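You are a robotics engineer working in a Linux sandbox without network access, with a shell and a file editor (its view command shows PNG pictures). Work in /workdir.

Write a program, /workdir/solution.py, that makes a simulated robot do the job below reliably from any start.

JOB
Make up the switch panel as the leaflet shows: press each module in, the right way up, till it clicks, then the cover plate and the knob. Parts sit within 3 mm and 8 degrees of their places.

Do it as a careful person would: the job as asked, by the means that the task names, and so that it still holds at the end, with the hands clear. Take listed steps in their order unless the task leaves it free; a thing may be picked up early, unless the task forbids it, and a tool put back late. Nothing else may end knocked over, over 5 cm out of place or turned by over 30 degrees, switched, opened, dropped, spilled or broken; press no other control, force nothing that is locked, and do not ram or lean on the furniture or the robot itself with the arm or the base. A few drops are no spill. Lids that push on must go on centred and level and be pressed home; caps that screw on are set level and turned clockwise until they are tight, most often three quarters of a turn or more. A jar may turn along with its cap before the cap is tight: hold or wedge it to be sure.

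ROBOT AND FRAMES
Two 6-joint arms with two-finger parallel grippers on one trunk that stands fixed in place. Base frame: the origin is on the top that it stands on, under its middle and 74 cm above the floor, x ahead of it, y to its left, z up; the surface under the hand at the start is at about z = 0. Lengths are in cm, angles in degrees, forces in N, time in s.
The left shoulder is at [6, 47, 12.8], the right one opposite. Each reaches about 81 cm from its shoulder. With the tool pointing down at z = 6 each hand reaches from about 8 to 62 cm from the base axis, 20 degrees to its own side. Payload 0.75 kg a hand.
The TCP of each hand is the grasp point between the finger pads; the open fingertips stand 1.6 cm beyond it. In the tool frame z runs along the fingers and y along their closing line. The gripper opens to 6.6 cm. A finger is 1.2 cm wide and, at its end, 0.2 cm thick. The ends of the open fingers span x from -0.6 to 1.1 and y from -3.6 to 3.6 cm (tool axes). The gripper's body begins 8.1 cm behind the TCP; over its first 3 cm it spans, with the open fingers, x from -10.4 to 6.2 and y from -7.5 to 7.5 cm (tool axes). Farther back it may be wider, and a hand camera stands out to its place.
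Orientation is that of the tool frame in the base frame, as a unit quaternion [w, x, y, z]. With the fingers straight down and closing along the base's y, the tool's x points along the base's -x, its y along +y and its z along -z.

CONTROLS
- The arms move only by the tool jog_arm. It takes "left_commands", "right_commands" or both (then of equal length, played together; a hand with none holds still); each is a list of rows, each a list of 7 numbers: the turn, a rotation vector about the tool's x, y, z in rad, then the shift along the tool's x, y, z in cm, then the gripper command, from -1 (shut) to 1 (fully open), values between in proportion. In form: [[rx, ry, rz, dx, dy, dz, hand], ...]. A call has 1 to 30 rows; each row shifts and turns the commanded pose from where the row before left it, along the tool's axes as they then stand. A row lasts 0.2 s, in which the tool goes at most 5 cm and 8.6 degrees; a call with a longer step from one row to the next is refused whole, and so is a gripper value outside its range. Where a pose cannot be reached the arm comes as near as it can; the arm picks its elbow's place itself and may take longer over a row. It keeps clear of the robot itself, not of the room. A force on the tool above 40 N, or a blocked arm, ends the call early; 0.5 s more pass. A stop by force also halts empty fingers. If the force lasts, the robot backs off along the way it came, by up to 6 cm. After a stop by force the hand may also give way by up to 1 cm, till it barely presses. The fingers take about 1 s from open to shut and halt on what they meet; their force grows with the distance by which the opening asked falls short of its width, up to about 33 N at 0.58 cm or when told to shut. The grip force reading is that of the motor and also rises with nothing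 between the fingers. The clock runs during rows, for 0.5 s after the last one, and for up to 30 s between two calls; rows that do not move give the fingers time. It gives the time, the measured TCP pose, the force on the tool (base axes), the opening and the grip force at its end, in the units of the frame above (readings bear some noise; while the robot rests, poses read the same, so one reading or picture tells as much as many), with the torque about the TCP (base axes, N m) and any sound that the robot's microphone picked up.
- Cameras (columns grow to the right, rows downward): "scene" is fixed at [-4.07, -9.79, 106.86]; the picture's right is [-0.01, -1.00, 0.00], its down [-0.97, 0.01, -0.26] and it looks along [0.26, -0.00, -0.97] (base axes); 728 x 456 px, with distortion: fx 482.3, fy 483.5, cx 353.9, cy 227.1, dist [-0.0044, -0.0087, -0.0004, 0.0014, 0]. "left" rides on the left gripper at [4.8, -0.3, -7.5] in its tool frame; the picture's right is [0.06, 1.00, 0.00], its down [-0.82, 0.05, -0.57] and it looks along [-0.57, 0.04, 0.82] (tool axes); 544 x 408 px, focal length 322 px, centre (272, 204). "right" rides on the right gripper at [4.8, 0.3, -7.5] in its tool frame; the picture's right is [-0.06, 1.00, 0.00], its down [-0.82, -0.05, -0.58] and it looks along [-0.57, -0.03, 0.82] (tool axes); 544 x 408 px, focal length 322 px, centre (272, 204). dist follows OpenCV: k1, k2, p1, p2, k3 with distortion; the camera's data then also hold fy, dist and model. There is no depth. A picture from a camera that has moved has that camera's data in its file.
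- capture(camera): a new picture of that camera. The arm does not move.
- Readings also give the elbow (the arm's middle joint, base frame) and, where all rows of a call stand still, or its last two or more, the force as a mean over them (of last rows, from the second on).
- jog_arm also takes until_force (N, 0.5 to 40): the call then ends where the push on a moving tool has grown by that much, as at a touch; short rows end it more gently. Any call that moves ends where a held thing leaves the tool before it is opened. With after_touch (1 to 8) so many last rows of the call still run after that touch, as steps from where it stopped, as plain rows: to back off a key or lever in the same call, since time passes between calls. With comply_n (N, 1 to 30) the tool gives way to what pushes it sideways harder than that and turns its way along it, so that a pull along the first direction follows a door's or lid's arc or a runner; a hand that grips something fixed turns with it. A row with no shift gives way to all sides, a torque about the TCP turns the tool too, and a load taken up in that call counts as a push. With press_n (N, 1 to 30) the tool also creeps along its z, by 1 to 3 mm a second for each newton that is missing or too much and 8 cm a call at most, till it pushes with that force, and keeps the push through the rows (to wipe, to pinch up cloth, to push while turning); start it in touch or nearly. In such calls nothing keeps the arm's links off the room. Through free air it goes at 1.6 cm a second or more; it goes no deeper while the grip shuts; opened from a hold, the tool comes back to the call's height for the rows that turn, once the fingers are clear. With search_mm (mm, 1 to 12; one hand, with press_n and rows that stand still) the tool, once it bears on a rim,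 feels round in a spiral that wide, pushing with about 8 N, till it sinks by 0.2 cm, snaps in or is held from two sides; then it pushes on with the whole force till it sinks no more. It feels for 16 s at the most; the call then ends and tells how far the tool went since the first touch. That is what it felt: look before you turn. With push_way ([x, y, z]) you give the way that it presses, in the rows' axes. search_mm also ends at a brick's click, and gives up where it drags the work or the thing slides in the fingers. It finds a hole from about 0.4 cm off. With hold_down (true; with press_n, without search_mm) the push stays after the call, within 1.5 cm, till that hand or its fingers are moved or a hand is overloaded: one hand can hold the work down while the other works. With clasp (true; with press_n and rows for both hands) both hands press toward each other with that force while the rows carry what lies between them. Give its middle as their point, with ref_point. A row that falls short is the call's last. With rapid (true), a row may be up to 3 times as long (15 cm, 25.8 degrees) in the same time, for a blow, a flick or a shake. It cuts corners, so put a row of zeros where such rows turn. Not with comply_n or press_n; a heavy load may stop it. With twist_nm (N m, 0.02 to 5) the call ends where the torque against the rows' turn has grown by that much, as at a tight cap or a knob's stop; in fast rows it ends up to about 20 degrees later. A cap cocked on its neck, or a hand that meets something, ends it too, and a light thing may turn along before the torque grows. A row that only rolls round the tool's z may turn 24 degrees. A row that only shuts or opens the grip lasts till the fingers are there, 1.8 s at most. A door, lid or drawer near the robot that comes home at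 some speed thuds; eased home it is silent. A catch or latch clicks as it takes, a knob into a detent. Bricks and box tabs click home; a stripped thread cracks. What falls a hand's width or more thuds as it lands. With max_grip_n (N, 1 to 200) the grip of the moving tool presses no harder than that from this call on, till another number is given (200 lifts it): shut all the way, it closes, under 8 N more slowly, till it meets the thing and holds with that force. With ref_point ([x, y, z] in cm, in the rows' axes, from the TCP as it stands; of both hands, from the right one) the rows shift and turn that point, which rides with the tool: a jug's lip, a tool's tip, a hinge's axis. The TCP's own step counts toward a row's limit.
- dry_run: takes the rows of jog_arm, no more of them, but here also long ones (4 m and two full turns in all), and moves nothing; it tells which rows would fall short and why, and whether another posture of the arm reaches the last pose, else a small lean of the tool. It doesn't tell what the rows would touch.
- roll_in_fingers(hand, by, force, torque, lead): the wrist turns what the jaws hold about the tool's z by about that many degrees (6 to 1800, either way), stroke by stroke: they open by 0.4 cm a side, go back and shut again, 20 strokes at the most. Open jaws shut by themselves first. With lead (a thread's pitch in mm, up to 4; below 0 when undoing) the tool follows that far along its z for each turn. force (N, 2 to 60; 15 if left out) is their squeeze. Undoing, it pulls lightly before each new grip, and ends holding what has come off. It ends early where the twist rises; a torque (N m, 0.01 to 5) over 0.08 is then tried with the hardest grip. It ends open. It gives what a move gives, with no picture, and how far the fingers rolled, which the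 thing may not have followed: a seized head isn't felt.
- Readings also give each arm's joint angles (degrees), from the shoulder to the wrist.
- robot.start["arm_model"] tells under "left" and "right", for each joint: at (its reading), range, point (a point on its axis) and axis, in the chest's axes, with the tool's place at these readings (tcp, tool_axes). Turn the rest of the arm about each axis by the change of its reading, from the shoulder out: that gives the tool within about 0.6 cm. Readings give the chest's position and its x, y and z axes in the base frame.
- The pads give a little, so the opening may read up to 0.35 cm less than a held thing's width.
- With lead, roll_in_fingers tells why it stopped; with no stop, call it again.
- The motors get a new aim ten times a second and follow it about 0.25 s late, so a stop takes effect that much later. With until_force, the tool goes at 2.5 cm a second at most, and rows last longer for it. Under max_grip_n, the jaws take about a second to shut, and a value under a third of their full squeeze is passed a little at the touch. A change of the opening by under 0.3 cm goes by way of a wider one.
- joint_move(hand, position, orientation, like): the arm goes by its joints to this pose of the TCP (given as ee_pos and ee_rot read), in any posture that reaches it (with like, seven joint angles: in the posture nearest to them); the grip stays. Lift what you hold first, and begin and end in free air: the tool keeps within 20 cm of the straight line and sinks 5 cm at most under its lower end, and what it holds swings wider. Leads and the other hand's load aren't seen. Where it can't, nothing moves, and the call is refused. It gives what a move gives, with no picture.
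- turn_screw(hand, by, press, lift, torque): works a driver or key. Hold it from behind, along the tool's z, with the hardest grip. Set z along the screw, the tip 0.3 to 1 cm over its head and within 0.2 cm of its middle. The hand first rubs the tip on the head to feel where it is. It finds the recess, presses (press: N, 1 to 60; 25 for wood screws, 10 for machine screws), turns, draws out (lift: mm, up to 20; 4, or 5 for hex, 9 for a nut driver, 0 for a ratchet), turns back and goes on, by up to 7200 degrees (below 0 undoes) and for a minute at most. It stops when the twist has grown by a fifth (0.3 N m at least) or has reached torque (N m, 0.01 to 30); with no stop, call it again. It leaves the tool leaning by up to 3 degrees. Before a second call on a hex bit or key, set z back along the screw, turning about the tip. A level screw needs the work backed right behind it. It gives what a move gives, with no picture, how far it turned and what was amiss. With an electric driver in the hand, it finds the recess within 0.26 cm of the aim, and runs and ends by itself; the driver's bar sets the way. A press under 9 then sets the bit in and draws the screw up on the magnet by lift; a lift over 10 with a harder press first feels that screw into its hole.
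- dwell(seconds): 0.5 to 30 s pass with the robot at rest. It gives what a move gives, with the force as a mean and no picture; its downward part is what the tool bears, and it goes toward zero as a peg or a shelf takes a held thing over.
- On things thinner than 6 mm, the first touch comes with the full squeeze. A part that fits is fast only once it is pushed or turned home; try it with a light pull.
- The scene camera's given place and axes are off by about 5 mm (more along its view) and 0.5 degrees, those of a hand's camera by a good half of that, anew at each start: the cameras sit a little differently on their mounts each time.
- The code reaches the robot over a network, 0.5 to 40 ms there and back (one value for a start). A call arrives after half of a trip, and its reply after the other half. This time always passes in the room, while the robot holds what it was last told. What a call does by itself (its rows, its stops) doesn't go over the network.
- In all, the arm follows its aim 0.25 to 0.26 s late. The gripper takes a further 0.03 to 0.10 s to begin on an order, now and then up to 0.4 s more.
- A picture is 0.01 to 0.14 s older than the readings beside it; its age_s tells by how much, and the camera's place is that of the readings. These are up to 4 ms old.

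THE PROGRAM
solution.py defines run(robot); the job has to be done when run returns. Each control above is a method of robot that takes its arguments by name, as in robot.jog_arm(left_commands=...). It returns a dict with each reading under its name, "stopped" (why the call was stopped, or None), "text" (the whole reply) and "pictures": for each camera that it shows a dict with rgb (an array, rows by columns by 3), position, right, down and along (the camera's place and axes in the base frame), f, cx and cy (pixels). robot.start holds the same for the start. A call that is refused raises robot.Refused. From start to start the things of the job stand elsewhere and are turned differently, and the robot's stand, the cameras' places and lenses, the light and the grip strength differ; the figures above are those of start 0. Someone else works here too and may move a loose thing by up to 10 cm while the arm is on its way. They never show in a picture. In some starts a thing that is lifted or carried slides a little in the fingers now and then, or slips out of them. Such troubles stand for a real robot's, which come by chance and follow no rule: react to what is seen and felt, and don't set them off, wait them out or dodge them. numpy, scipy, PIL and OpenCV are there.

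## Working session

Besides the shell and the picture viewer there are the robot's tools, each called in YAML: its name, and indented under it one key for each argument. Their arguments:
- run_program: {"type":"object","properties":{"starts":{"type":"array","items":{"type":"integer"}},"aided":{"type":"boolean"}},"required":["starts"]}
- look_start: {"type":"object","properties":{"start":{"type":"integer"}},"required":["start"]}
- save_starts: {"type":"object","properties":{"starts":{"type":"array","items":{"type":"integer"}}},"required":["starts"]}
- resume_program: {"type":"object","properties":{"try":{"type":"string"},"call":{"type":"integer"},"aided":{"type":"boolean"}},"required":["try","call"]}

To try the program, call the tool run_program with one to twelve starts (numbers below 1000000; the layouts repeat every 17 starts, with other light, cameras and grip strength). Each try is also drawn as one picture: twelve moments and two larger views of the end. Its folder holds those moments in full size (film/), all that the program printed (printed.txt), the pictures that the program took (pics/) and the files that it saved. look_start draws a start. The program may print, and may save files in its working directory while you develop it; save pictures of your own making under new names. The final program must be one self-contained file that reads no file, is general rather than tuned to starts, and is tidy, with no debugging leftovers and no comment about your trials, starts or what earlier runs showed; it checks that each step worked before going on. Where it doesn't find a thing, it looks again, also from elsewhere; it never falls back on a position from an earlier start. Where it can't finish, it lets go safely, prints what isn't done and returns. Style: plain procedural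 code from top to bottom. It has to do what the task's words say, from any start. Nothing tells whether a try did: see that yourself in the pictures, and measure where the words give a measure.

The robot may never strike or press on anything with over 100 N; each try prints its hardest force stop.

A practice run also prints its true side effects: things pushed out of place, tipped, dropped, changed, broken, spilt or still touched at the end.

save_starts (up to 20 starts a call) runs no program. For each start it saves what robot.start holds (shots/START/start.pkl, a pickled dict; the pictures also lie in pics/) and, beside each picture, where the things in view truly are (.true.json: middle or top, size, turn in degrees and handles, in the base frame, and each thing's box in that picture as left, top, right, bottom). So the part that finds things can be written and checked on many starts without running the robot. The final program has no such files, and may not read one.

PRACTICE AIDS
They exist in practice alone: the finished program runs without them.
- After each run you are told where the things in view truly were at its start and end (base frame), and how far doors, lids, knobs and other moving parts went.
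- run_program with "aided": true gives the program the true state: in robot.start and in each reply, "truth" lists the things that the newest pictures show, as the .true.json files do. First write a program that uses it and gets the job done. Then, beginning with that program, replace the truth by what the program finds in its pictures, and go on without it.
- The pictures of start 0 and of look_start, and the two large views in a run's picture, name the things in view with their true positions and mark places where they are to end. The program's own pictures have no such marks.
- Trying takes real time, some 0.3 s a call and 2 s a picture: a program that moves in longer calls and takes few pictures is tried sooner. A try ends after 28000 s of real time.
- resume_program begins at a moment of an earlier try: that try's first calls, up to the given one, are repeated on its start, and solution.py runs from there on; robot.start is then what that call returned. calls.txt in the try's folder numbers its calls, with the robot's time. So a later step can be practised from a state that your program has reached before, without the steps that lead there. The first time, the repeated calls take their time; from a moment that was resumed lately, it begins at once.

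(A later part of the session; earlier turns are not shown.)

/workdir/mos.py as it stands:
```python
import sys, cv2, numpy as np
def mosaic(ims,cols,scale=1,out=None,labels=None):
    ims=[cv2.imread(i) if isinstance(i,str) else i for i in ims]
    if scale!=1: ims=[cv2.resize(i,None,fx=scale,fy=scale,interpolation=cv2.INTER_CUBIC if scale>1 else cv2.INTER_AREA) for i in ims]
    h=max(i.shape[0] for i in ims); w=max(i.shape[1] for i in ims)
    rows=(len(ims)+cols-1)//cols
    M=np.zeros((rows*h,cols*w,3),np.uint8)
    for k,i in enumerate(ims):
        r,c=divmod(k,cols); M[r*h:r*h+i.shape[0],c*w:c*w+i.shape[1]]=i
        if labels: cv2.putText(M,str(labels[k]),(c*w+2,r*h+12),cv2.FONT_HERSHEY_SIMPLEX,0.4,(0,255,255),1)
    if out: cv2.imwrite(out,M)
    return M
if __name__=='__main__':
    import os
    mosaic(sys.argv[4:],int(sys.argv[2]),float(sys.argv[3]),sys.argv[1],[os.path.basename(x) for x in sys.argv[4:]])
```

```bash
cd /workdir; python3 -c "
import pickle, numpy as np
np.set_printoptions(precision=2,suppress=True)
L=pickle.load(open('runs/004_start0/log.pkl','rb'))
for i,(t,r) in enumerate(L):
    if t=='jm' and r['stopped']:
        print(i,r['stopped'],r['cmd'][0]); print(r['text']); print(L[i-2][1]['text'])
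"
```

```text
86 stopped (left hand): the force on the tool passed its limit at 53 N (the readings are from after the stop); the commanded pose is now the measured one [27.34 -6.31  9.  ]
time_s: 90.9
left_ee_pos: [25.57, -8.8, 7.33]
left_ee_rot: [0.092, 0.85, 0.513, 0.077]
left_force: [0.3, -0.6, 0.0]
left_moment: [-0.08, -0.05, -0.08]
left_width: 6.59
left_grip_force: 0.0
left_joint angles: [74.5, 48.3, 0.0, 44.8, -11.6, 79.3, -42.0]
left_elbow: [13.02, 21.58, 28.28]
right_ee_pos: [29.92, -39.94, 21.55]
right_ee_rot: [-0.009, 0.0, 1.0, -0.003]
right_force: [2.0, 0.1, 1.1]
right_moment: [-0.01, 0.07, -0.01]
right_width: 6.59
right_grip_force: 0.1
right_joint angles: [16.4, -20.0, 0.0, 112.9, 0.0, 88.1, 16.4]
right_elbow: [1.49, -48.31, 43.0]
chest position: [-0.01, 0.02, 12.82]
chest axes: [[1.0, 0.0001, 0.0], [-0.0001, 1.0, 0.0], [0.0, 0.0, 1.0]]
stops so far: 1, the hardest at 53 N
stopped (left hand): the force on the tool passed its limit at 53 N (the readings are from after the stop); the commanded pose is now the measured one
time_s: 87.9
left_ee_pos: [24.69, -9.1, 8.8]
left_ee_rot: [-0.011, -0.532, 0.844, -0.065]
left_force: [4.3, -13.3, -0.1]
left_moment: [0.04, 0.06, -0.09]
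left_width: 6.59
left_grip_force: 0.2
left_joint angles: [71.8, 48.8, 0.0, 40.3, -0.6, 83.4, 136.3]
left_elbow: [14.3, 21.8, 28.12]
right_ee_pos: [29.91, -39.94, 21.55]
right_ee_rot: [-0.009, 0.0, 1.0, -0.003]
right_force: [2.5, 0.6, 1.0]
right_moment: [0.0, 0.01, -0.06]
right_width: 6.59
right_grip_force: 0.1
right_joint angles: [16.4, -20.0, 0.0, 112.9, 0.0, 88.2, 16.4]
right_elbow: [1.49, -48.31, 43.0]
chest position: [-0.01, 0.02, 12.82]
chest axes: [[1.0, 0.0, 0.0], [0.0, 1.0, 0.0], [0.0, 0.0, 1.0]]
88 stopped (left hand): the force on the tool passed its limit at 46 N (the readings are from after the stop); the commanded pose is now the measured one [28.83  0.11  9.  ]
time_s: 92.2
left_ee_pos: [26.73, -6.9, 6.93]
left_ee_rot: [0.007, 0.657, 0.753, -0.013]
left_force: [-0.2, 0.0, 0.4]
left_moment: [0.05, 0.12, 0.06]
left_width: 6.59
left_grip_force: 0.0
left_joint angles: [68.6, 51.9, 0.0, 37.6, 1.0, 89.1, -13.6]
left_elbow: [15.9, 21.6, 26.59]
right_ee_pos: [29.93, -39.94, 21.54]
right_ee_rot: [-0.009, 0.0, 1.0, -0.003]
right_force: [1.9, 0.9, 1.2]
right_moment: [-0.01, 0.05, 0.01]
right_width: 6.59
right_grip_force: 0.1
right_joint angles: [16.4, -20.0, 0.0, 112.9, 0.0, 88.1, 16.4]
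right_elbow: [1.49, -48.31, 43.0]
chest position: [-0.01, 0.03, 12.82]
chest axes: [[1.0, 0.0001, 0.0], [-0.0001, 1.0, 0.0], [0.0, 0.0, 1.0]]
stops so far: 2, the hardest at 53 N
stopped (left hand): the force on the tool passed its limit at 46 N (the readings are from after the stop); the commanded pose is now the measured one
time_s: 90.9
left_ee_pos: [25.57, -8.8, 7.33]
left_ee_rot: [0.092, 0.85, 0.513, 0.077]
left_force: [0.3, -0.6, 0.0]
left_moment: [-0.08, -0.05, -0.08]
left_width: 6.59
left_grip_force: 0.0
left_joint angles: [74.5, 48.3, 0.0, 44.8, -11.6, 79.3, -42.0]
left_elbow: [13.02, 21.58, 28.28]
right_ee_pos: [29.92, -39.94, 21.55]
right_ee_rot: [-0.009, 0.0, 1.0, -0.003]
right_force: [2.0, 0.1, 1.1]
right_moment: [-0.01, 0.07, -0.01]
right_width: 6.59
right_grip_force: 0.1
right_joint angles: [16.4, -20.0, 0.0, 112.9, 0.0, 88.1, 16.4]
right_elbow: [1.49, -48.31, 43.0]
chest position: [-0.01, 0.02, 12.82]
chest axes: [[1.0, 0.0001, 0.0], [-0.0001, 1.0, 0.0], [0.0, 0.0, 1.0]]
stops so far: 1, the hardest at 53 N
stopped (left hand): the force on the tool passed its limit at 53 N (the readings are from after the stop); the commanded pose is now the measured one
90 stopped (left hand): the force on the tool passed its limit at 47 N (the readings are from after the stop); the commanded pose is now the measured one [23.52  0.47  9.13]
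time_s: 93.2
left_ee_pos: [26.61, -6.76, 7.14]
left_ee_rot: [0.025, 0.642, 0.766, 0.008]
left_force: [-3.0, 10.6, -2.8]
left_moment: [0.01, -0.01, 0.11]
left_width: 6.59
left_grip_force: 0.0
left_joint angles: [69.8, 50.3, 0.0, 40.3, -2.3, 87.4, -10.0]
left_elbow: [15.32, 21.79, 27.41]
right_ee_pos: [29.92, -39.94, 21.54]
right_ee_rot: [-0.009, 0.0, 1.0, -0.003]
right_force: [1.7, 0.6, 0.7]
right_moment: [-0.03, 0.04, -0.02]
right_width: 6.59
right_grip_force: 0.0
right_joint angles: [16.4, -20.0, 0.0, 112.9, 0.0, 88.1, 16.4]
right_elbow: [1.49, -48.31, 43.0]
chest position: [-0.01, 0.02, 12.82]
chest axes: [[1.0, 0.0, 0.0], [0.0, 1.0, 0.0], [0.0, 0.0, 1.0]]
stops so far: 3, the hardest at 53 N
stopped (left hand): the force on the tool passed its limit at 47 N (the readings are from after the stop); the commanded pose is now the measured one
time_s: 92.2
left_ee_pos: [26.73, -6.9, 6.93]
left_ee_rot: [0.007, 0.657, 0.753, -0.013]
left_force: [-0.2, 0.0, 0.4]
left_moment: [0.05, 0.12, 0.06]
left_width: 6.59
left_grip_force: 0.0
left_joint angles: [68.6, 51.9, 0.0, 37.6, 1.0, 89.1, -13.6]
left_elbow: [15.9, 21.6, 26.59]
right_ee_pos: [29.93, -39.94, 21.54]
right_ee_rot: [-0.009, 0.0, 1.0, -0.003]
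right_force: [1.9, 0.9, 1.2]
right_moment: [-0.01, 0.05, 0.01]
right_width: 6.59
right_grip_force: 0.1
right_joint angles: [16.4, -20.0, 0.0, 112.9, 0.0, 88.1, 16.4]
right_elbow: [1.49, -48.31, 43.0]
chest position: [-0.01, 0.03, 12.82]
chest axes: [[1.0, 0.0001, 0.0], [-0.0001, 1.0, 0.0], [0.0, 0.0, 1.0]]
stops so far: 2, the hardest at 53 N
stopped (left hand): the force on the tool passed its limit at 46 N (the readings are from after the stop); the commanded pose is now the measured one
```

```bash
cd /workdir; cat > vis0.py <<'EOF'
import numpy as np, cv2, pickle
from scipy.spatial.transform import Rotation as Rot
from scipy.ndimage import map_coordinates
np.set_printoptions(precision=3,suppress=True,linewidth=200)
def pose(R=np.eye(3),t=(0,0,0)):
    T=np.eye(4); T[:3,:3]=R; T[:3,3]=t; return T
def rv(v): return Rot.from_rotvec(v).as_matrix()
def rz(d): return rv([0,0,np.radians(d)])
def inv(T): return pose(T[:3,:3].T,-T[:3,:3].T@T[:3,3])
def app(T,p): return np.asarray(p)@T[:3,:3].T+T[:3,3]
def campose(p):
    R=np.stack([p['right'],p['down'],p['along']],1); U,_,V=np.linalg.svd(R); return pose(U@V,p['position'])
def proj(p,X):
    x=X[...,0]/X[...,2]; y=X[...,1]/X[...,2]
    if 'dist' in p:
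        k1,k2,p1,p2,k3=p['dist']; r=x*x+y*y; s=1+k1*r+k2*r*r+k3*r**3
        x,y=x*s+2*p1*x*y+p2*(r+2*x*x), y*s+p1*(r+2*y*y)+2*p2*x*y
    return np.stack([p['f']*x+p['cx'],p.get('fy',p['f'])*y+p['cy']],-1)-0.5
def toolpose(r,h):
    q=r[h+'_ee_rot']; return pose(Rot.from_quat([q[1],q[2],q[3],q[0]]).as_matrix(),r[h+'_ee_pos'])
def rect(x0,x1,y0,y1,z,sign):
    c=[(x0,y0,z),(x1,y0,z),(x1,y1,z),(x0,y1,z)]
    return [(c[i],c[(i+1)%4],sign) for i in range(4)]
ROWS=([1,1,1,1,1,1,2],[1,1,1,2,1,2])
def panel_segs(g):
    W,H,r,hl,t,p=g
    S=rect(-W/2,W/2,-H/2,H/2,0,1)
    for row,v in zip(ROWS,(r,-r)):
        u=-4*p
        for n in row:
            S+=rect(u+t/2,u+n*p-t/2,v-hl,v+hl,0,-1); u+=n*p
    return S
def samples(S,counts=None,step=0.4):
    P=[];D=[];cs=[]
    for k,(a,b,s) in enumerate(S):
        a=np.array(a,float);b=np.array(b,float); L=np.linalg.norm(b-a)
        n=counts[k] if counts else max(1,int(L/step)); cs.append(n)
        f=(np.arange(n)+0.5)/n; f=0.08+0.84*f if L<5 else f
        P.append(a+f[:,None]*(b-a)); D.append(np.tile((b-a)/L*s,(n,1)))
    return np.vstack(P),np.vstack(D),cs
def normals(p,T,P,D):
    q=proj(p,app(T,P)); d=proj(p,app(T,P+0.02*D))-q; d/=np.linalg.norm(d,axis=1,keepdims=True)
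    return q,np.stack([d[:,1],-d[:,0]],1),d
def grayof(p,s=0.7):
    g=p['rgb'].astype(np.float32).mean(2); return cv2.GaussianBlur(g,(0,0),s)
def fingermask(p):
    g=grayof(p,1.5); c=cv2.GaussianBlur(p['rgb'].astype(np.float32),(0,0),1.5)
    m=((g<48)).astype(np.uint8); m=cv2.morphologyEx(m,cv2.MORPH_OPEN,np.ones((7,7)))
    n,l=cv2.connectedComponents(m); keep=np.isin(l,[x for x in (l[400,30],l[400,530],l[260,5],l[260,538]) if x])
    return cv2.dilate(keep.astype(np.uint8),np.ones((9,9)))>0
def search(g,q,n,d,rng,mask=None):
    s=np.arange(-rng-1,rng+1.01,0.5)
    prof=0
    for o in (-1.5,0,1.5):
        xy=q[:,None]+s[None,:,None]*n[:,None]+o*d[:,None]
        prof=prof+cv2.remap(g,xy[...,0].astype(np.float32),xy[...,1].astype(np.float32),cv2.INTER_LINEAR,borderMode=cv2.BORDER_REPLICATE)/3
    gr=prof[:,2:]-prof[:,:-2]; s=s[1:-1]
    k=np.argmax(gr[:,1:-1]*np.exp(-0.5*(s[1:-1]/rng)**2),1)+1; i=np.arange(len(q))
    a,b,c=gr[i,k-1],gr[i,k],gr[i,k+1]
    off=s[k]+0.5*np.clip(0.5*(a-c)/np.minimum(a-2*b+c,-1e-6),-1,1)
    ok=(b>2.5)&(q[:,0]>4)&(q[:,0]<g.shape[1]-5)&(q[:,1]>4)&(q[:,1]<g.shape[0]-5)
    if mask is not None:
        qi=np.clip(np.round(q).astype(int),0,[g.shape[1]-1,g.shape[0]-1]); ok&=~mask[qi[:,1],qi[:,0]]
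    return off,ok,b
def coarse(p,T,P,D,mask,R=48):
    g=grayof(p,2.0); gx=cv2.Sobel(g,cv2.CV_32F,1,0)/8; gy=cv2.Sobel(g,cv2.CV_32F,0,1)/8
    m=np.hypot(gx,gy)+1.5; gx/=m; gy/=m; gx[mask]=0; gy[mask]=0
    gx=np.pad(gx[::2,::2],200); gy=np.pad(gy[::2,::2],200)
    best=(-1,)
    cen=np.array([0,0,0.]); dist=np.linalg.norm(T[:3,3])
    for ang in (-6,-3,0,3,6):
      for dz in (-2,-1,0,1):
        T2=pose(rz(ang))@pose(t=(0,0,dz))@T
        q,n,d=normals(p,T2,P,D); k=(np.abs(q[:,0]-272)<330)&(np.abs(q[:,1]-204)<260)&(app(T2,P)[:,2]>1)
        qi=np.round(q[k]/2).astype(int)+200; S=0; r=R//2
        for (x,y),(a,b) in zip(qi,n[k]): S=S+a*gx[y-r:y+r+1,x-r:x+r+1]+b*gy[y-r:y+r+1,x-r:x+r+1]
        j=np.unravel_index(np.argmax(S),S.shape)
        if S[j]>best[0]: best=(S[j],pose(rv([-(j[0]-r)*2/p['f']*0.92,(j[1]-r)*2/p['f']*0.88,0]))@T2)
    return best[1]
def refine(p,T,P,D,mask,rngs=(10,8,6,4,3,2,2)):
    g=grayof(p)
    for rng in rngs:
        q,n,d=normals(p,T,P,D); off,ok,b=search(g,q,n,d,rng,mask); ok&=app(T,P)[:,2]>1
        tgt=q+off[:,None]*n
        for it in range(4):
            q=proj(p,app(T,P)); r=((tgt-q)*n).sum(1)
            J=np.stack([((proj(p,app(T@pose(rv(e[:3]),e[3:]),P))-q)*n).sum(1)/1e-4 for e in np.eye(6)*1e-4],1)
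            w=ok/(1+(r/(0.2*rng))**2)
            x=np.linalg.solve(J.T@(J*w[:,None])+1e-3*np.eye(6),J.T@(w*r)); T=T@pose(rv(x[:3]),x[3:])
    return T,tgt,n,ok&(np.abs(r)<1.0),r
def draw(p,T,S,sc=2,im=None,col=(0,255,255)):
    if im is None: im=cv2.resize(p['rgb'][...,::-1],None,fx=sc,fy=sc,interpolation=cv2.INTER_CUBIC)
    for s in S:
        X=app(T,np.linspace(s[0],s[1],12))
        if X[:,2].min()<0.5: continue
        q=(proj(p,X)+0.5)*sc-0.5
        cv2.polylines(im,[np.round(q*16).astype(np.int32)],False,col,1,cv2.LINE_AA,4)
    return im
EOF
cat > t1.py <<'EOF'
from vis0 import *
from scipy.optimize import least_squares
L=pickle.load(open('runs/003_start0/log.pkl','rb'))
caps=[r['pictures'] for t,r in L if t=='cap']
p=caps[1]['right']
pts=(np.array([(976,31),(1078,30),(1092,507),(995,508),(1178,28),(1279,26),(1281,502),(1186,504),(945,541),(1333,531)])-[762,0])/1.4
def model(g):
    W,H,r,hl=g; u=8.925
    return np.array([(u,r+hl,0),(u,r-hl,0),(-u,r-hl,0),(-u,r+hl,0),(u,-r+hl,0),(u,-r-hl,0),(-u,-r-hl,0),(-u,-r+hl,0),(-W/2,H/2,0),(-W/2,-H/2,0)])
T0=inv(campose(p))@pose(rz(-90),(27,-4,4.3))
f=lambda x:(proj(p,app(T0@pose(rv(x[:3]),x[3:6]),model(x[6:])))-pts).ravel()
s=least_squares(f,[0]*6+[20.4,15.2,3.75,1.9]); print(s.x,s.fun)
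print(campose(p)@T0@pose(rv(s.x[:3]),s.x[3:6]))
EOF
python3 t1.py
```

```text
[ 0.028  0.013 -0.039  0.629  0.552  0.877 20.301 15.025  3.665  1.849] [ 0.105  0.346  0.036 -0.253 -0.324 -0.416  0.305  0.578 -0.078 -0.111  0.147  0.012  0.238 -0.218 -0.189  0.053 -0.128 -0.059 -0.127  0.065]
[[-0.038  0.999 -0.028 27.552]
 [-0.999 -0.039 -0.013 -4.629]
 [-0.014  0.028  1.     5.177]
 [ 0.     0.     0.     1.   ]]
```

```bash
cd /workdir; cat > t2.py <<'EOF'
from vis0 import *
from mos import mosaic
from scipy.optimize import least_squares
L=pickle.load(open('runs/004_start0/log.pkl','rb'))
g=np.array([20.3,15.02,3.665,1.85,0.15,2.25])
S=panel_segs(g); P,D,cs=samples(S)
Tp=pose(rz(-90.5),(27,-4.2,4.3))
out=[];ims=[]
for i,(t,r) in enumerate(L):
    if t!='cap' or 'scene' in r['pictures']: continue
    h=list(r['pictures'])[0]; p=r['pictures'][h]; m=fingermask(p)
    T=coarse(p,inv(campose(p))@Tp,P,D,m,70)
    T,tgt,n,ok,res=refine(p,T,P,D,m)
    W=campose(p)@T
    print(i,h,ok.sum(),np.sqrt((res[ok]**2).mean()).round(2),W[:3,3],np.degrees(Rot.from_matrix(W[:3,:3]@rz(90)).as_rotvec()))
    out.append((i,h,T,tgt,n,ok)); ims.append(draw(p,T,S,1))
pickle.dump(out,open('fits4.pkl','wb'))
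mosaic(ims,8,0.36,'v/a.png',[o[0] for o in out])
EOF
python3 t2.py
```

```text
3 right 271 0.29 [27.491 -4.721  5.238] [ 0.366 -1.244 -2.421]
5 right 399 0.3 [27.447 -4.639  5.226] [ 0.64  -0.709 -2.547]
7 right 261 0.23 [27.714 -2.636  5.326] [ 0.089 -0.268 -2.76 ]
9 right 395 0.32 [27.361 -4.824  5.292] [ 0.943 -0.174 -2.67 ]
11 right 326 0.29 [27.233 -4.821  5.219] [ 1.284 -0.36  -2.279]
13 right 403 0.27 [27.402 -4.721  5.314] [ 1.252 -0.293 -2.536]
15 right 430 0.33 [27.332 -4.845  5.257] [ 1.098  0.128 -2.58 ]
17 right 457 0.28 [27.549 -4.706  5.307] [ 1.042 -0.309 -2.589]
19 right 407 0.29 [27.471 -4.965  5.306] [-0.083  0.03  -2.816]
21 right 380 0.36 [27.524 -4.717  5.244] [ 0.652 -0.729 -2.596]
23 right 409 0.3 [27.589 -4.768  5.305] [ 0.911 -0.662 -2.583]
25 right 410 0.31 [27.499 -4.913  5.267] [-0.061 -0.297 -2.82 ]
27 right 392 0.3 [27.308 -4.624  5.206] [ 0.761 -0.74  -2.503]
29 right 319 0.3 [27.524 -4.652  5.241] [ 1.139 -1.036 -2.35 ]
31 right 457 0.34 [27.648 -4.616  5.243] [ 0.581 -0.105 -2.691]
33 right 414 0.29 [27.579 -4.74   5.354] [ 0.491 -0.246 -2.76 ]
35 right 284 0.21 [27.643 -4.812  5.318] [ 0.271 -0.12  -2.739]
37 right 359 0.32 [27.58  -4.645  5.311] [ 1.119 -0.594 -2.418]
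39 right 293 0.27 [27.321 -4.801  5.271] [ 0.766 -0.588 -2.546]
41 right 431 0.27 [27.517 -4.702  5.327] [ 0.822 -0.171 -2.692]
43 right 448 0.27 [27.627 -4.708  5.27 ] [ 0.36  -0.896 -2.55 ]
45 right 339 0.3 [27.487 -4.901  5.313] [ 0.856 -0.318 -2.711]
47 right 362 0.26 [27.3   -4.695  5.238] [ 1.455 -0.141 -2.35 ]
49 right 269 0.31 [27.47  -4.825  5.338] [ 1.019 -0.644 -2.619]
51 right 321 0.3 [27.621 -4.736  5.264] [ 0.605 -1.043 -2.469]
53 right 283 0.32 [27.271 -4.904  5.314] [ 1.056 -0.013 -2.546]
55 right 319 0.3 [27.4   -4.87   5.274] [ 0.347 -0.458 -2.715]
57 right 348 0.24 [27.339 -4.71   5.261] [ 0.514 -0.814 -2.614]
59 right 391 0.26 [27.682 -4.849  5.303] [-0.223  0.49  -2.852]
61 right 211 0.35 [27.68  -4.607  5.27 ] [ 0.53  -0.542 -2.688]
65 left 249 0.28 [27.514 -4.121  4.938] [ 0.958  2.384 -1.461]
67 left 288 0.29 [27.588 -4.582  5.04 ] [ 0.528  1.851 -1.692]
69 left 320 0.27 [27.513 -3.858  4.842] [ 1.562  2.476 -0.85 ]
71 left 372 0.31 [27.867 -4.581  4.697] [ 1.25   1.466 -1.037]
73 left 363 0.23 [27.805 -4.158  4.781] [ 1.662  1.863 -1.332]
75 left 332 0.27 [28.007 -4.582  4.82 ] [ 1.509  1.526 -1.134]
77 left 244 0.29 [27.896 -4.361  4.779] [ 1.574  1.958 -0.947]
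79 left 342 0.31 [28.005 -4.518  4.815] [ 1.502  1.631 -1.263]
81 left 380 0.27 [27.959 -4.525  4.807] [ 1.565  1.386 -1.281]
83 left 288 0.27 [27.421 -4.003  5.095] [ 0.654  2.239 -1.689]
85 left 454 0.31 [28.06  -4.427  4.806] [ 1.76   1.517 -1.058]
87 left 124 0.26 [27.877 -4.154  4.701] [ 1.775  1.731 -0.622]
89 left 130 0.3 [27.659 -4.301  4.858] [ 1.138  1.763 -1.237]
91 left 137 0.35 [27.678 -4.286  4.804] [ 1.259  1.916 -1.037]
93 left 386 0.23 [27.641 -4.581  4.86 ] [ 1.011  1.769 -1.454]
95 left 414 0.27 [27.524 -3.914  4.643] [ 1.469  1.979 -0.763]
97 left 389 0.28 [27.202 -4.413  4.913] [ 0.532  2.081 -1.331]
99 left 405 0.21 [27.513 -4.508  4.865] [ 0.955  1.831 -1.706]
101 left 434 0.35 [27.005 -4.229  4.89 ] [ 0.635  2.299 -1.325]
103 left 387 0.26 [27.837 -4.403  4.782] [ 1.601  1.591 -1.35 ]
105 left 293 0.3 [27.808 -4.746  4.845] [ 0.87   1.474 -1.28 ]
107 left 415 0.3 [27.925 -4.464  4.877] [ 1.498  1.498 -1.505]
```

View /workdir/v/a.png

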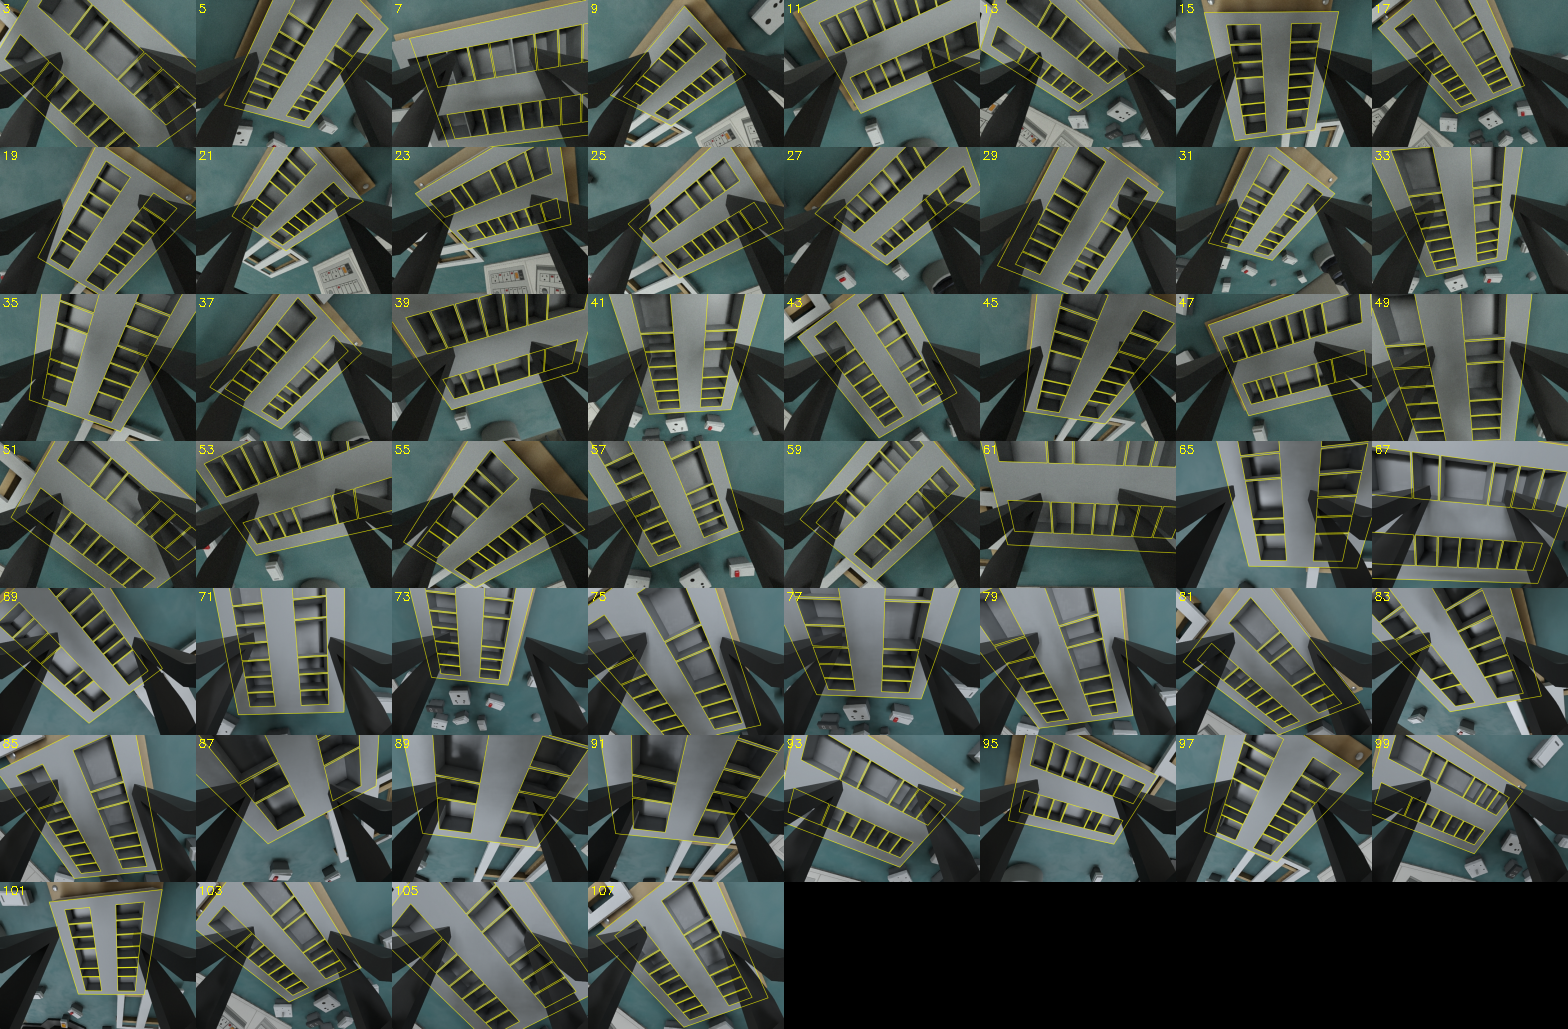

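```bash
cd /workdir; cat > t3.py <<'EOF'
from vis0 import *
from scipy.optimize import least_squares
from scipy.sparse import lil_matrix
L=pickle.load(open('runs/004_start0/log.pkl','rb'))
F=[f for f in pickle.load(open('fits4.pkl','rb')) if f[0]!=7]
g0=np.array([20.3,15.02,3.665,1.85,0.15,2.25])
S=panel_segs(g0); P,D,cs=samples(S)
for hand in ('right','left'):
  Fh=[f for f in F if f[1]==hand]
  for free in (0,1):
    def res(x):
        g=np.r_[x[:5],2.25]; P,D,_=samples(panel_segs(g),cs); out=[]
        for k,(i,h,T,tgt,n,ok) in enumerate(Fh):
            p=dict(L[i][1]['pictures'][h]); y=x[10+6*k:16+6*k]
            p['f']+=x[6]*free; p['cx']+=x[7]*free; p['cy']+=x[8]*free; p['dist']=[x[9]*free,0,0,0,0]
            out.append(((proj(p,app(T@pose(rv(y[:3]),y[3:]),P[ok]))-tgt[ok])*n[ok]).sum(1)-x[5])
        return np.concatenate(out)
    N=sum(f[5].sum() for f in Fh); sp=lil_matrix((N,10+6*len(Fh))); a=0
    for k,f in enumerate(Fh):
        b=a+f[5].sum(); sp[a:b,:10]=1; sp[a:b,10+6*k:16+6*k]=1; a=b
    x=np.r_[g0[:5],np.zeros(5+6*len(Fh))]
    from scipy.optimize._numdiff import approx_derivative
    for it in range(4):
        r=res(x); J=approx_derivative(res,x,sparsity=sp).toarray(); w=1/(1+(r/0.3)**2)
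        x=x-np.linalg.solve(J.T@(J*w[:,None])+1e-6*np.eye(len(x)),J.T@(w*r))
    print(hand,x[:10],np.sqrt((res(x)**2).mean()))
EOF
python3 t3.py
```

```text
right [20.16  14.948  3.651  1.869  0.122  0.467  0.     0.     0.     0.   ] 0.17814208516853758
right [20.16  14.949  3.651  1.87   0.122  0.469  0.287 -0.029  0.299  0.   ] 0.17818628107913875
left [20.166 14.956  3.65   1.866  0.127  0.375  0.     0.     0.     0.   ] 0.17126593305675505
left [20.164 14.959  3.651  1.866  0.127  0.377 -0.187  0.053  0.316  0.001] 0.17030339197338967
```

```bash
cd /workdir; cat > kin0.py <<'EOF'
from vis0 import *
IDX=[0,1,3,4,5,6]
def fk(model,q,chest=12.8,joints=False):
    T=np.eye(4); ax=[];pt=[]
    for k,j in enumerate(IDX):
        a=np.array(model['axis'][j]); a=a/np.linalg.norm(a); p=np.array(model['point'][j])+[0,0,chest]
        ax.append(T[:3,:3]@a); pt.append(app(T,p))
        R=rv(a*np.radians(q[k]-model['at'][j])); T=T@pose(R,p-R@p)
    U,_,V=np.linalg.svd(np.array(model['tool_axes']).T)
    T=T@pose(U@V,np.array(model['tcp'])+[0,0,chest])
    return (T,np.array(ax),np.array(pt)) if joints else T
def diff(A,B):
    return np.r_[np.degrees(Rot.from_matrix(A[:3,:3]@B[:3,:3].T).as_rotvec()),A[:3,3]-B[:3,3]]
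EOF
cat > t4.py <<'EOF'
from kin0 import *
from scipy.optimize import least_squares
L=pickle.load(open('runs/004_start0/log.pkl','rb'))
AM=L[0][1]['arm_model']
F=[f for f in pickle.load(open('fits4.pkl','rb')) if f[0]!=7]
g0=np.array([20.16,14.95,3.65,1.868,0.125,2.25])
P,D,cs=samples(panel_segs(g0))
for hand in ('right','left'):
    rows=[]
    for i,h,T,tgt,n,ok in F:
        if h!=hand or i in (87,89,91): continue
        r=L[i-1][1]; p=L[i][1]['pictures'][h]
        T=refine(p,T,P,D,fingermask(p),(2,2))[0]
        q=np.array(r[h+'_joint angles'])[IDX]; Tt=toolpose(r,h)
        X=inv(Tt)@campose(p)
        rows.append((q,Tt,T,X))
        if len(rows)<6: print(diff(fk(AM[h],q),Tt),X[:3,3],Rot.from_matrix(X[:3,:3]).as_rotvec(degrees=True), 'cmd',diff(Tt,pose(r['cmd'][1],r['cmd'][0])))
    X0=rows[0][3]
    def res(x,mode):
        out=[]
        for q,Tt,T,X in rows:
            T0,ax,pt=fk(AM[hand],q,joints=True)
            dq=x[:6].copy()
            if mode:
                com=app(T0,[-1,0,-13]); tau=np.array([np.cross(com-p_,[0,0,-1])@a for a,p_ in zip(ax,pt)])
                dq=dq+x[16:22]*tau/30
            if mode>1: dq=dq+x[22:28]*np.tanh(tau/0.5)
            Tc=fk(AM[hand],q+dq)@inv(T0)@Tt@X@pose(rv(np.radians(x[6:9])),x[9:12])
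            Tp=pose(rz(-90+x[15]),x[12:15]+[27.5,-4.5,4.5])
            d=diff(Tc@T,Tp); out.append(np.r_[d[:3]/0.2,d[3:]/0.08])
        return np.r_[np.concatenate(out),x[:6]/2,x[6:12]/0.3,x[16:]/2]
    for mode in (0,1,2):
        s=least_squares(res,np.zeros(28),args=(mode,)); r=s.fun[:6*len(rows)].reshape(-1,6)*([.2]*3+[.08]*3)
        print(hand,mode,'dq',s.x[:6],'cam',s.x[6:12],'panel',s.x[12:16],'\n  sag',s.x[16:22],s.x[22:],'\n  rms',r.std(0))
    if hand=='left': print(r)
EOF
python3 t4.py
```

```text
[ 0.014  0.126  0.002 -0.045  0.006  0.031] [ 4.709  0.241 -7.585] [-26.888 -28.548  90.186] cmd [-1.359  0.441  0.372  0.003 -0.372 -0.84 ]
[-0.067  0.019  0.061  0.005 -0.05  -0.032] [ 4.786  0.224 -7.526] [-26.753 -28.542  90.077] cmd [-1.69   1.143 -0.088 -0.285  0.118 -1.705]
[-0.129  0.039 -0.068  0.023 -0.008 -0.06 ] [ 4.712  0.382 -7.531] [-26.927 -28.633  90.248] cmd [-1.396  0.514  0.265 -0.097 -0.332 -1.08 ]
[ 0.073 -0.091 -0.056 -0.033  0.014 -0.014] [ 4.799  0.271 -7.538] [-26.677 -28.516  90.252] cmd [-0.945  0.417 -0.604  0.09  -0.32  -0.939]
[ 0.056 -0.039 -0.027  0.014 -0.023  0.027] [ 4.706  0.267 -7.523] [-26.957 -28.621  90.205] cmd [-2.064  0.599  0.589 -0.216  0.112 -1.498]
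right 0 dq [ 0.     0.349 -0.341 -0.251  0.848 -2.639] cam [ 0.206 -0.093 -0.123 -0.158  0.005 -0.016] panel [ 0.006 -0.511  0.742  0.096] 
  sag [0. 0. 0. 0. 0. 0.] [0. 0. 0. 0. 0. 0.] 
  rms [0.107 0.141 0.042 0.019 0.024 0.03 ]
right 1 dq [ 0.    -0.252 -0.794 -0.25   0.865 -2.611] cam [ 0.208 -0.088 -0.119 -0.158 -0.028  0.052] panel [-0.025 -0.574  0.733  0.069] 
  sag [-0.     0.266  0.619  1.086 -0.034  0.09 ] [0. 0. 0. 0. 0. 0.] 
  rms [0.101 0.131 0.044 0.019 0.024 0.03 ]
right 2 dq [ 0.    -0.137 -0.39  -0.25   0.863 -2.61 ] cam [ 0.207 -0.086 -0.118 -0.158 -0.036  0.069] panel [-0.026 -0.577  0.712  0.067] 
  sag [-0.     0.277  0.615  0.633 -0.499  0.001] [ 0.    -0.137 -0.39   0.025  0.027  0.033] 
  rms [0.101 0.13  0.044 0.019 0.024 0.03 ]
[-0.151  0.006 -0.01  -0.024 -0.041  0.026] [ 4.678 -0.198 -7.46 ] [-28.188 -26.465  83.575] cmd [ 1.494  0.51   0.531  0.055  0.372 -1.059]
[-0.013  0.046 -0.052  0.015  0.013  0.026] [ 4.692 -0.376 -7.452] [-28.148 -26.507  83.61 ] cmd [ 2.184  0.969 -0.501 -0.12   0.233 -1.9  ]
[-0.106 -0.068 -0.063  0.036 -0.004  0.026] [ 4.707 -0.193 -7.476] [-28.165 -26.325  83.674] cmd [ 1.183  0.833  0.77  -0.019  0.416 -1.223]
[ 0.18   0.053 -0.033  0.002  0.077 -0.098] [ 4.789 -0.332 -7.432] [-28.066 -26.545  83.659] cmd [ 2.012  0.823 -0.681 -0.286  0.039 -1.88 ]
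[-0.042 -0.038 -0.113  0.009  0.009  0.045] [ 4.84  -0.329 -7.454] [-27.985 -26.518  83.655] cmd [ 1.158  0.694 -0.197  0.015  0.224 -1.092]
left 0 dq [ 0.    -0.103  0.334 -1.314 -2.153  1.392] cam [ 0.319  0.125  0.034  0.163  0.306 -0.18 ] panel [ 0.989 -0.257  0.597  0.247] 
  sag [0. 0. 0. 0. 0. 0.] [0. 0. 0. 0. 0. 0.] 
  rms [0.067 0.068 0.063 0.016 0.011 0.018]
left 1 dq [ 0.    -0.238  0.384 -1.315 -2.133  1.399] cam [ 0.319  0.125  0.034  0.163  0.307 -0.184] panel [ 0.985 -0.247  0.628  0.253] 
  sag [-0.     0.054 -0.032 -0.11   0.058  0.131] [0. 0. 0. 0. 0. 0.] 
  rms [0.064 0.067 0.063 0.017 0.011 0.018]
left 2 dq [ 0.    -0.147  0.232 -1.315 -2.109  1.392] cam [ 0.319  0.125  0.034  0.163  0.306 -0.182] panel [ 0.981 -0.239  0.652  0.255] 
  sag [ 0.     0.067 -0.106 -0.159  0.089  0.002] [-0.    -0.147  0.232  0.001 -0.     0.145] 
  rms [0.064 0.068 0.058 0.017 0.011 0.018]
[[-0.084  0.064  0.029  0.011  0.006 -0.004]
 [-0.015 -0.042  0.015 -0.015 -0.006 -0.025]
 [-0.086  0.128  0.014  0.023 -0.005 -0.015]
 [-0.01  -0.012  0.01  -0.022  0.009 -0.001]
 [-0.069  0.06   0.058 -0.018  0.016  0.032]
 [-0.017 -0.046 -0.036  0.028  0.001 -0.019]
 [ 0.064  0.118  0.135 -0.011  0.017 -0.   ]
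 [-0.008  0.008 -0.151  0.023 -0.03  -0.001]
 [-0.126 -0.103 -0.077  0.01  -0.004  0.012]
 [-0.017  0.032  0.032 -0.023  0.004 -0.021]
 [-0.013  0.046 -0.009  0.027  0.005 -0.021]
 [-0.008 -0.047  0.038 -0.01   0.003  0.009]
 [ 0.056  0.042 -0.058  0.009  0.001 -0.012]
 [ 0.134 -0.066  0.003  0.005 -0.009  0.007]
 [ 0.038 -0.031 -0.007 -0.023  0.013  0.023]
 [ 0.109 -0.035 -0.057 -0.002  0.009  0.036]
 [-0.026 -0.094  0.015  0.006 -0.01   0.02 ]
 [ 0.038  0.112  0.032 -0.001 -0.016 -0.024]
 [ 0.014 -0.026  0.017 -0.017 -0.002  0.004]]
```

```bash
cd /workdir; cat > solution.py <<'EOF'
import numpy as np, pickle, time, os
from scipy.spatial.transform import Rotation as Rot
import sys; sys.path.insert(0,'/workdir')
LOG=[]
IDX=[0,1,3,4,5,6]
def pose(R=np.eye(3),t=(0,0,0)):
    T=np.eye(4); T[:3,:3]=R; T[:3,3]=t; return T
def rv(v): return Rot.from_rotvec(v).as_matrix()
def inv(T): return pose(T[:3,:3].T,-T[:3,:3].T@T[:3,3])
def fk(model,q,chest=12.8):
    T=np.eye(4)
    for k,j in enumerate(IDX):
        a=np.array(model['axis'][j]); a=a/np.linalg.norm(a); p=np.array(model['point'][j])+[0,0,chest]
        R=rv(a*np.radians(q[k]-model['at'][j])); T=T@pose(R,p-R@p)
    U,_,V=np.linalg.svd(np.array(model['tool_axes']).T)
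    return T@pose(U@V,np.array(model['tcp'])+[0,0,chest])
def rec(tag,r):
    LOG.append((tag,r)); return r
def quat(R):
    q=Rot.from_matrix(R).as_quat(); return [float(q[3]),float(q[0]),float(q[1]),float(q[2])]
def tool(az,pitch=0,roll=0):
    R0=np.array([[-1,0,0],[0,1,0],[0,0,-1.]])
    return Rot.from_euler('z',az,degrees=True).as_matrix()@R0@Rot.from_euler('y',pitch,degrees=True).as_matrix()@Rot.from_euler('x',roll,degrees=True).as_matrix()
def run(robot):
    rec('start',robot.start)
    h='right'; M=robot.start['arm_model'][h]
    C=pose(tool(90),[27,-5,14])
    r=robot.joint_move(hand=h,position=list(map(float,C[:3,3])),orientation=quat(C[:3,:3])); r['cmd']=C; rec('jm',r)
    def go(T,n=1,still=0):
        nonlocal C
        D=inv(C)@T; w=Rot.from_matrix(D[:3,:3]).as_rotvec(); rows=[]; A=C
        for k in range(1,n+1):
            B=C@pose(rv(w*k/n),D[:3,3]*k/n); E=inv(A)@B; A=B
            rows.append([*map(float,Rot.from_matrix(E[:3,:3]).as_rotvec()),*map(float,E[:3,3]),1])
        rows+=[[0,0,0,0,0,0,1]]*still
        r=robot.jog_arm(**{h+'_commands':rows}); C=T; r['cmd']=C; return rec('jog',r)
    def dwell(s):
        r=robot.dwell(seconds=s); r['cmd']=C; rec('dwell',r)
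    for s in (0.5,0.5,1,2,5): dwell(s)
    for ax in range(3):
        for step,n in ((0.1,12),(-0.1,18),(0.1,6)):
            for k in range(n):
                d=np.zeros(3); d[ax]=step
                go(pose(t=d)@C)
        dwell(2)
    for ax in range(3):
        for step,n in ((0.4,6),(-0.4,12),(0.4,6)):
            for k in range(n):
                d=np.zeros(3); d[ax]=np.radians(step)
                go(C@pose(rv(d)))
        dwell(2)
    pickle.dump(LOG,open('log.pkl','wb'))
EOF
cat > t5.py <<'EOF'
from kin0 import *
import sys
L=pickle.load(open(sys.argv[1]+'/log.pkl','rb'))
h='right'; M=L[0][1]['arm_model'][h]
def ik(T,q):
    q=np.array(q,float)
    for it in range(8):
        A,ax,pt=fk(M,q,joints=True); e=diff(T,A); J=np.vstack([ax.T,np.cross(ax,A[:3,3]-pt).T*np.pi/180]); q+=np.linalg.solve(J,e)
    return q
np.set_printoptions(precision=2,suppress=True,linewidth=200,sign=' ',floatmode='fixed')
for t,r in L[1:]:
    q=np.array(r[h+'_joint angles'])[IDX]; T=toolpose(r,h); qa=ik(T,q); qc=ik(r['cmd'],q)
    print(t[0],r['time_s'],r['cmd'][:3,3],T[:3,3],qa,qc-qa)
EOF
```

```text
(no output)
```

run_program:
  starts: [1]

```text
start 1: the program ran to its end; ended at 160 s after 192 calls; force stops 0; side effects: none; picture: runs/005_start1/film.png
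truly, at the start (base frame, cm): plain rocker module middle [23.6, 8.8, 1.7], turned -90.0 degrees; plain rocker module middle [16.1, -32.9, 1.7], turned -180.0 degrees; plain rocker module middle [36.9, 31.0, 1.7], turned -165.0 degrees; plain rocker module middle [43.6, 20.3, 1.7], turned -51.0 degrees; red-lit rocker module middle [9.7, -20.4, 1.8], turned 165.0 degrees; blank module middle [23.3, 22.6, 1.5], turned 127.0 degrees; fan regulator module middle [45.0, 1.0, 2.1], turned 88.0 degrees; black charger module middle [33.4, 23.2, 1.5], turned -29.0 degrees; amber lamp module middle [10.5, -32.6, 1.7], turned 9.0 degrees; red-lit rocker module middle [10.1, 9.3, 1.8], turned -94.0 degrees; socket module middle [30.3, 12.9, 1.5], turned -73.0 degrees; red-lit rocker module middle [38.9, -50.3, 1.8], turned 134.0 degrees; socket module middle [44.0, 13.0, 1.5], turned 119.0 degrees; grey regulator knob middle [20.6, 34.3, 0.8], turned 5.0 degrees; white cover plate middle [38.7, -27.8, 2.0], turned -83.0 degrees; leaflet middle [60.5, -3.1, 13.3], turned -86.0 degrees
truly, at the end (base frame, cm): plain rocker module middle [23.6, 8.8, 1.7], turned -90.0 degrees; plain rocker module middle [16.1, -32.9, 1.7], turned -180.0 degrees; plain rocker module middle [36.9, 31.0, 1.7], turned -165.0 degrees; plain rocker module middle [43.6, 20.3, 1.7], turned -51.0 degrees; red-lit rocker module middle [9.7, -20.4, 1.8], turned 165.0 degrees; blank module middle [23.3, 22.6, 1.5], turned 127.0 degrees; fan regulator module middle [45.0, 1.0, 2.1], turned 88.0 degrees; black charger module middle [33.4, 23.2, 1.5], turned -29.0 degrees; amber lamp module middle [10.5, -32.6, 1.7], turned 9.0 degrees; red-lit rocker module middle [10.1, 9.3, 1.8], turned -94.0 degrees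; socket module middle [30.3, 12.9, 1.5], turned -73.0 degrees; red-lit rocker module middle [38.9, -50.3, 1.8], turned 134.0 degrees; socket module middle [44.0, 13.0, 1.5], turned 119.0 degrees; grey regulator knob middle [20.6, 34.3, 0.8], turned 5.0 degrees; white cover plate middle [38.7, -27.8, 2.0], turned -83.0 degrees; beech plate rest middle [38.7, -27.8, 0.8], turned -83.0 degrees
```

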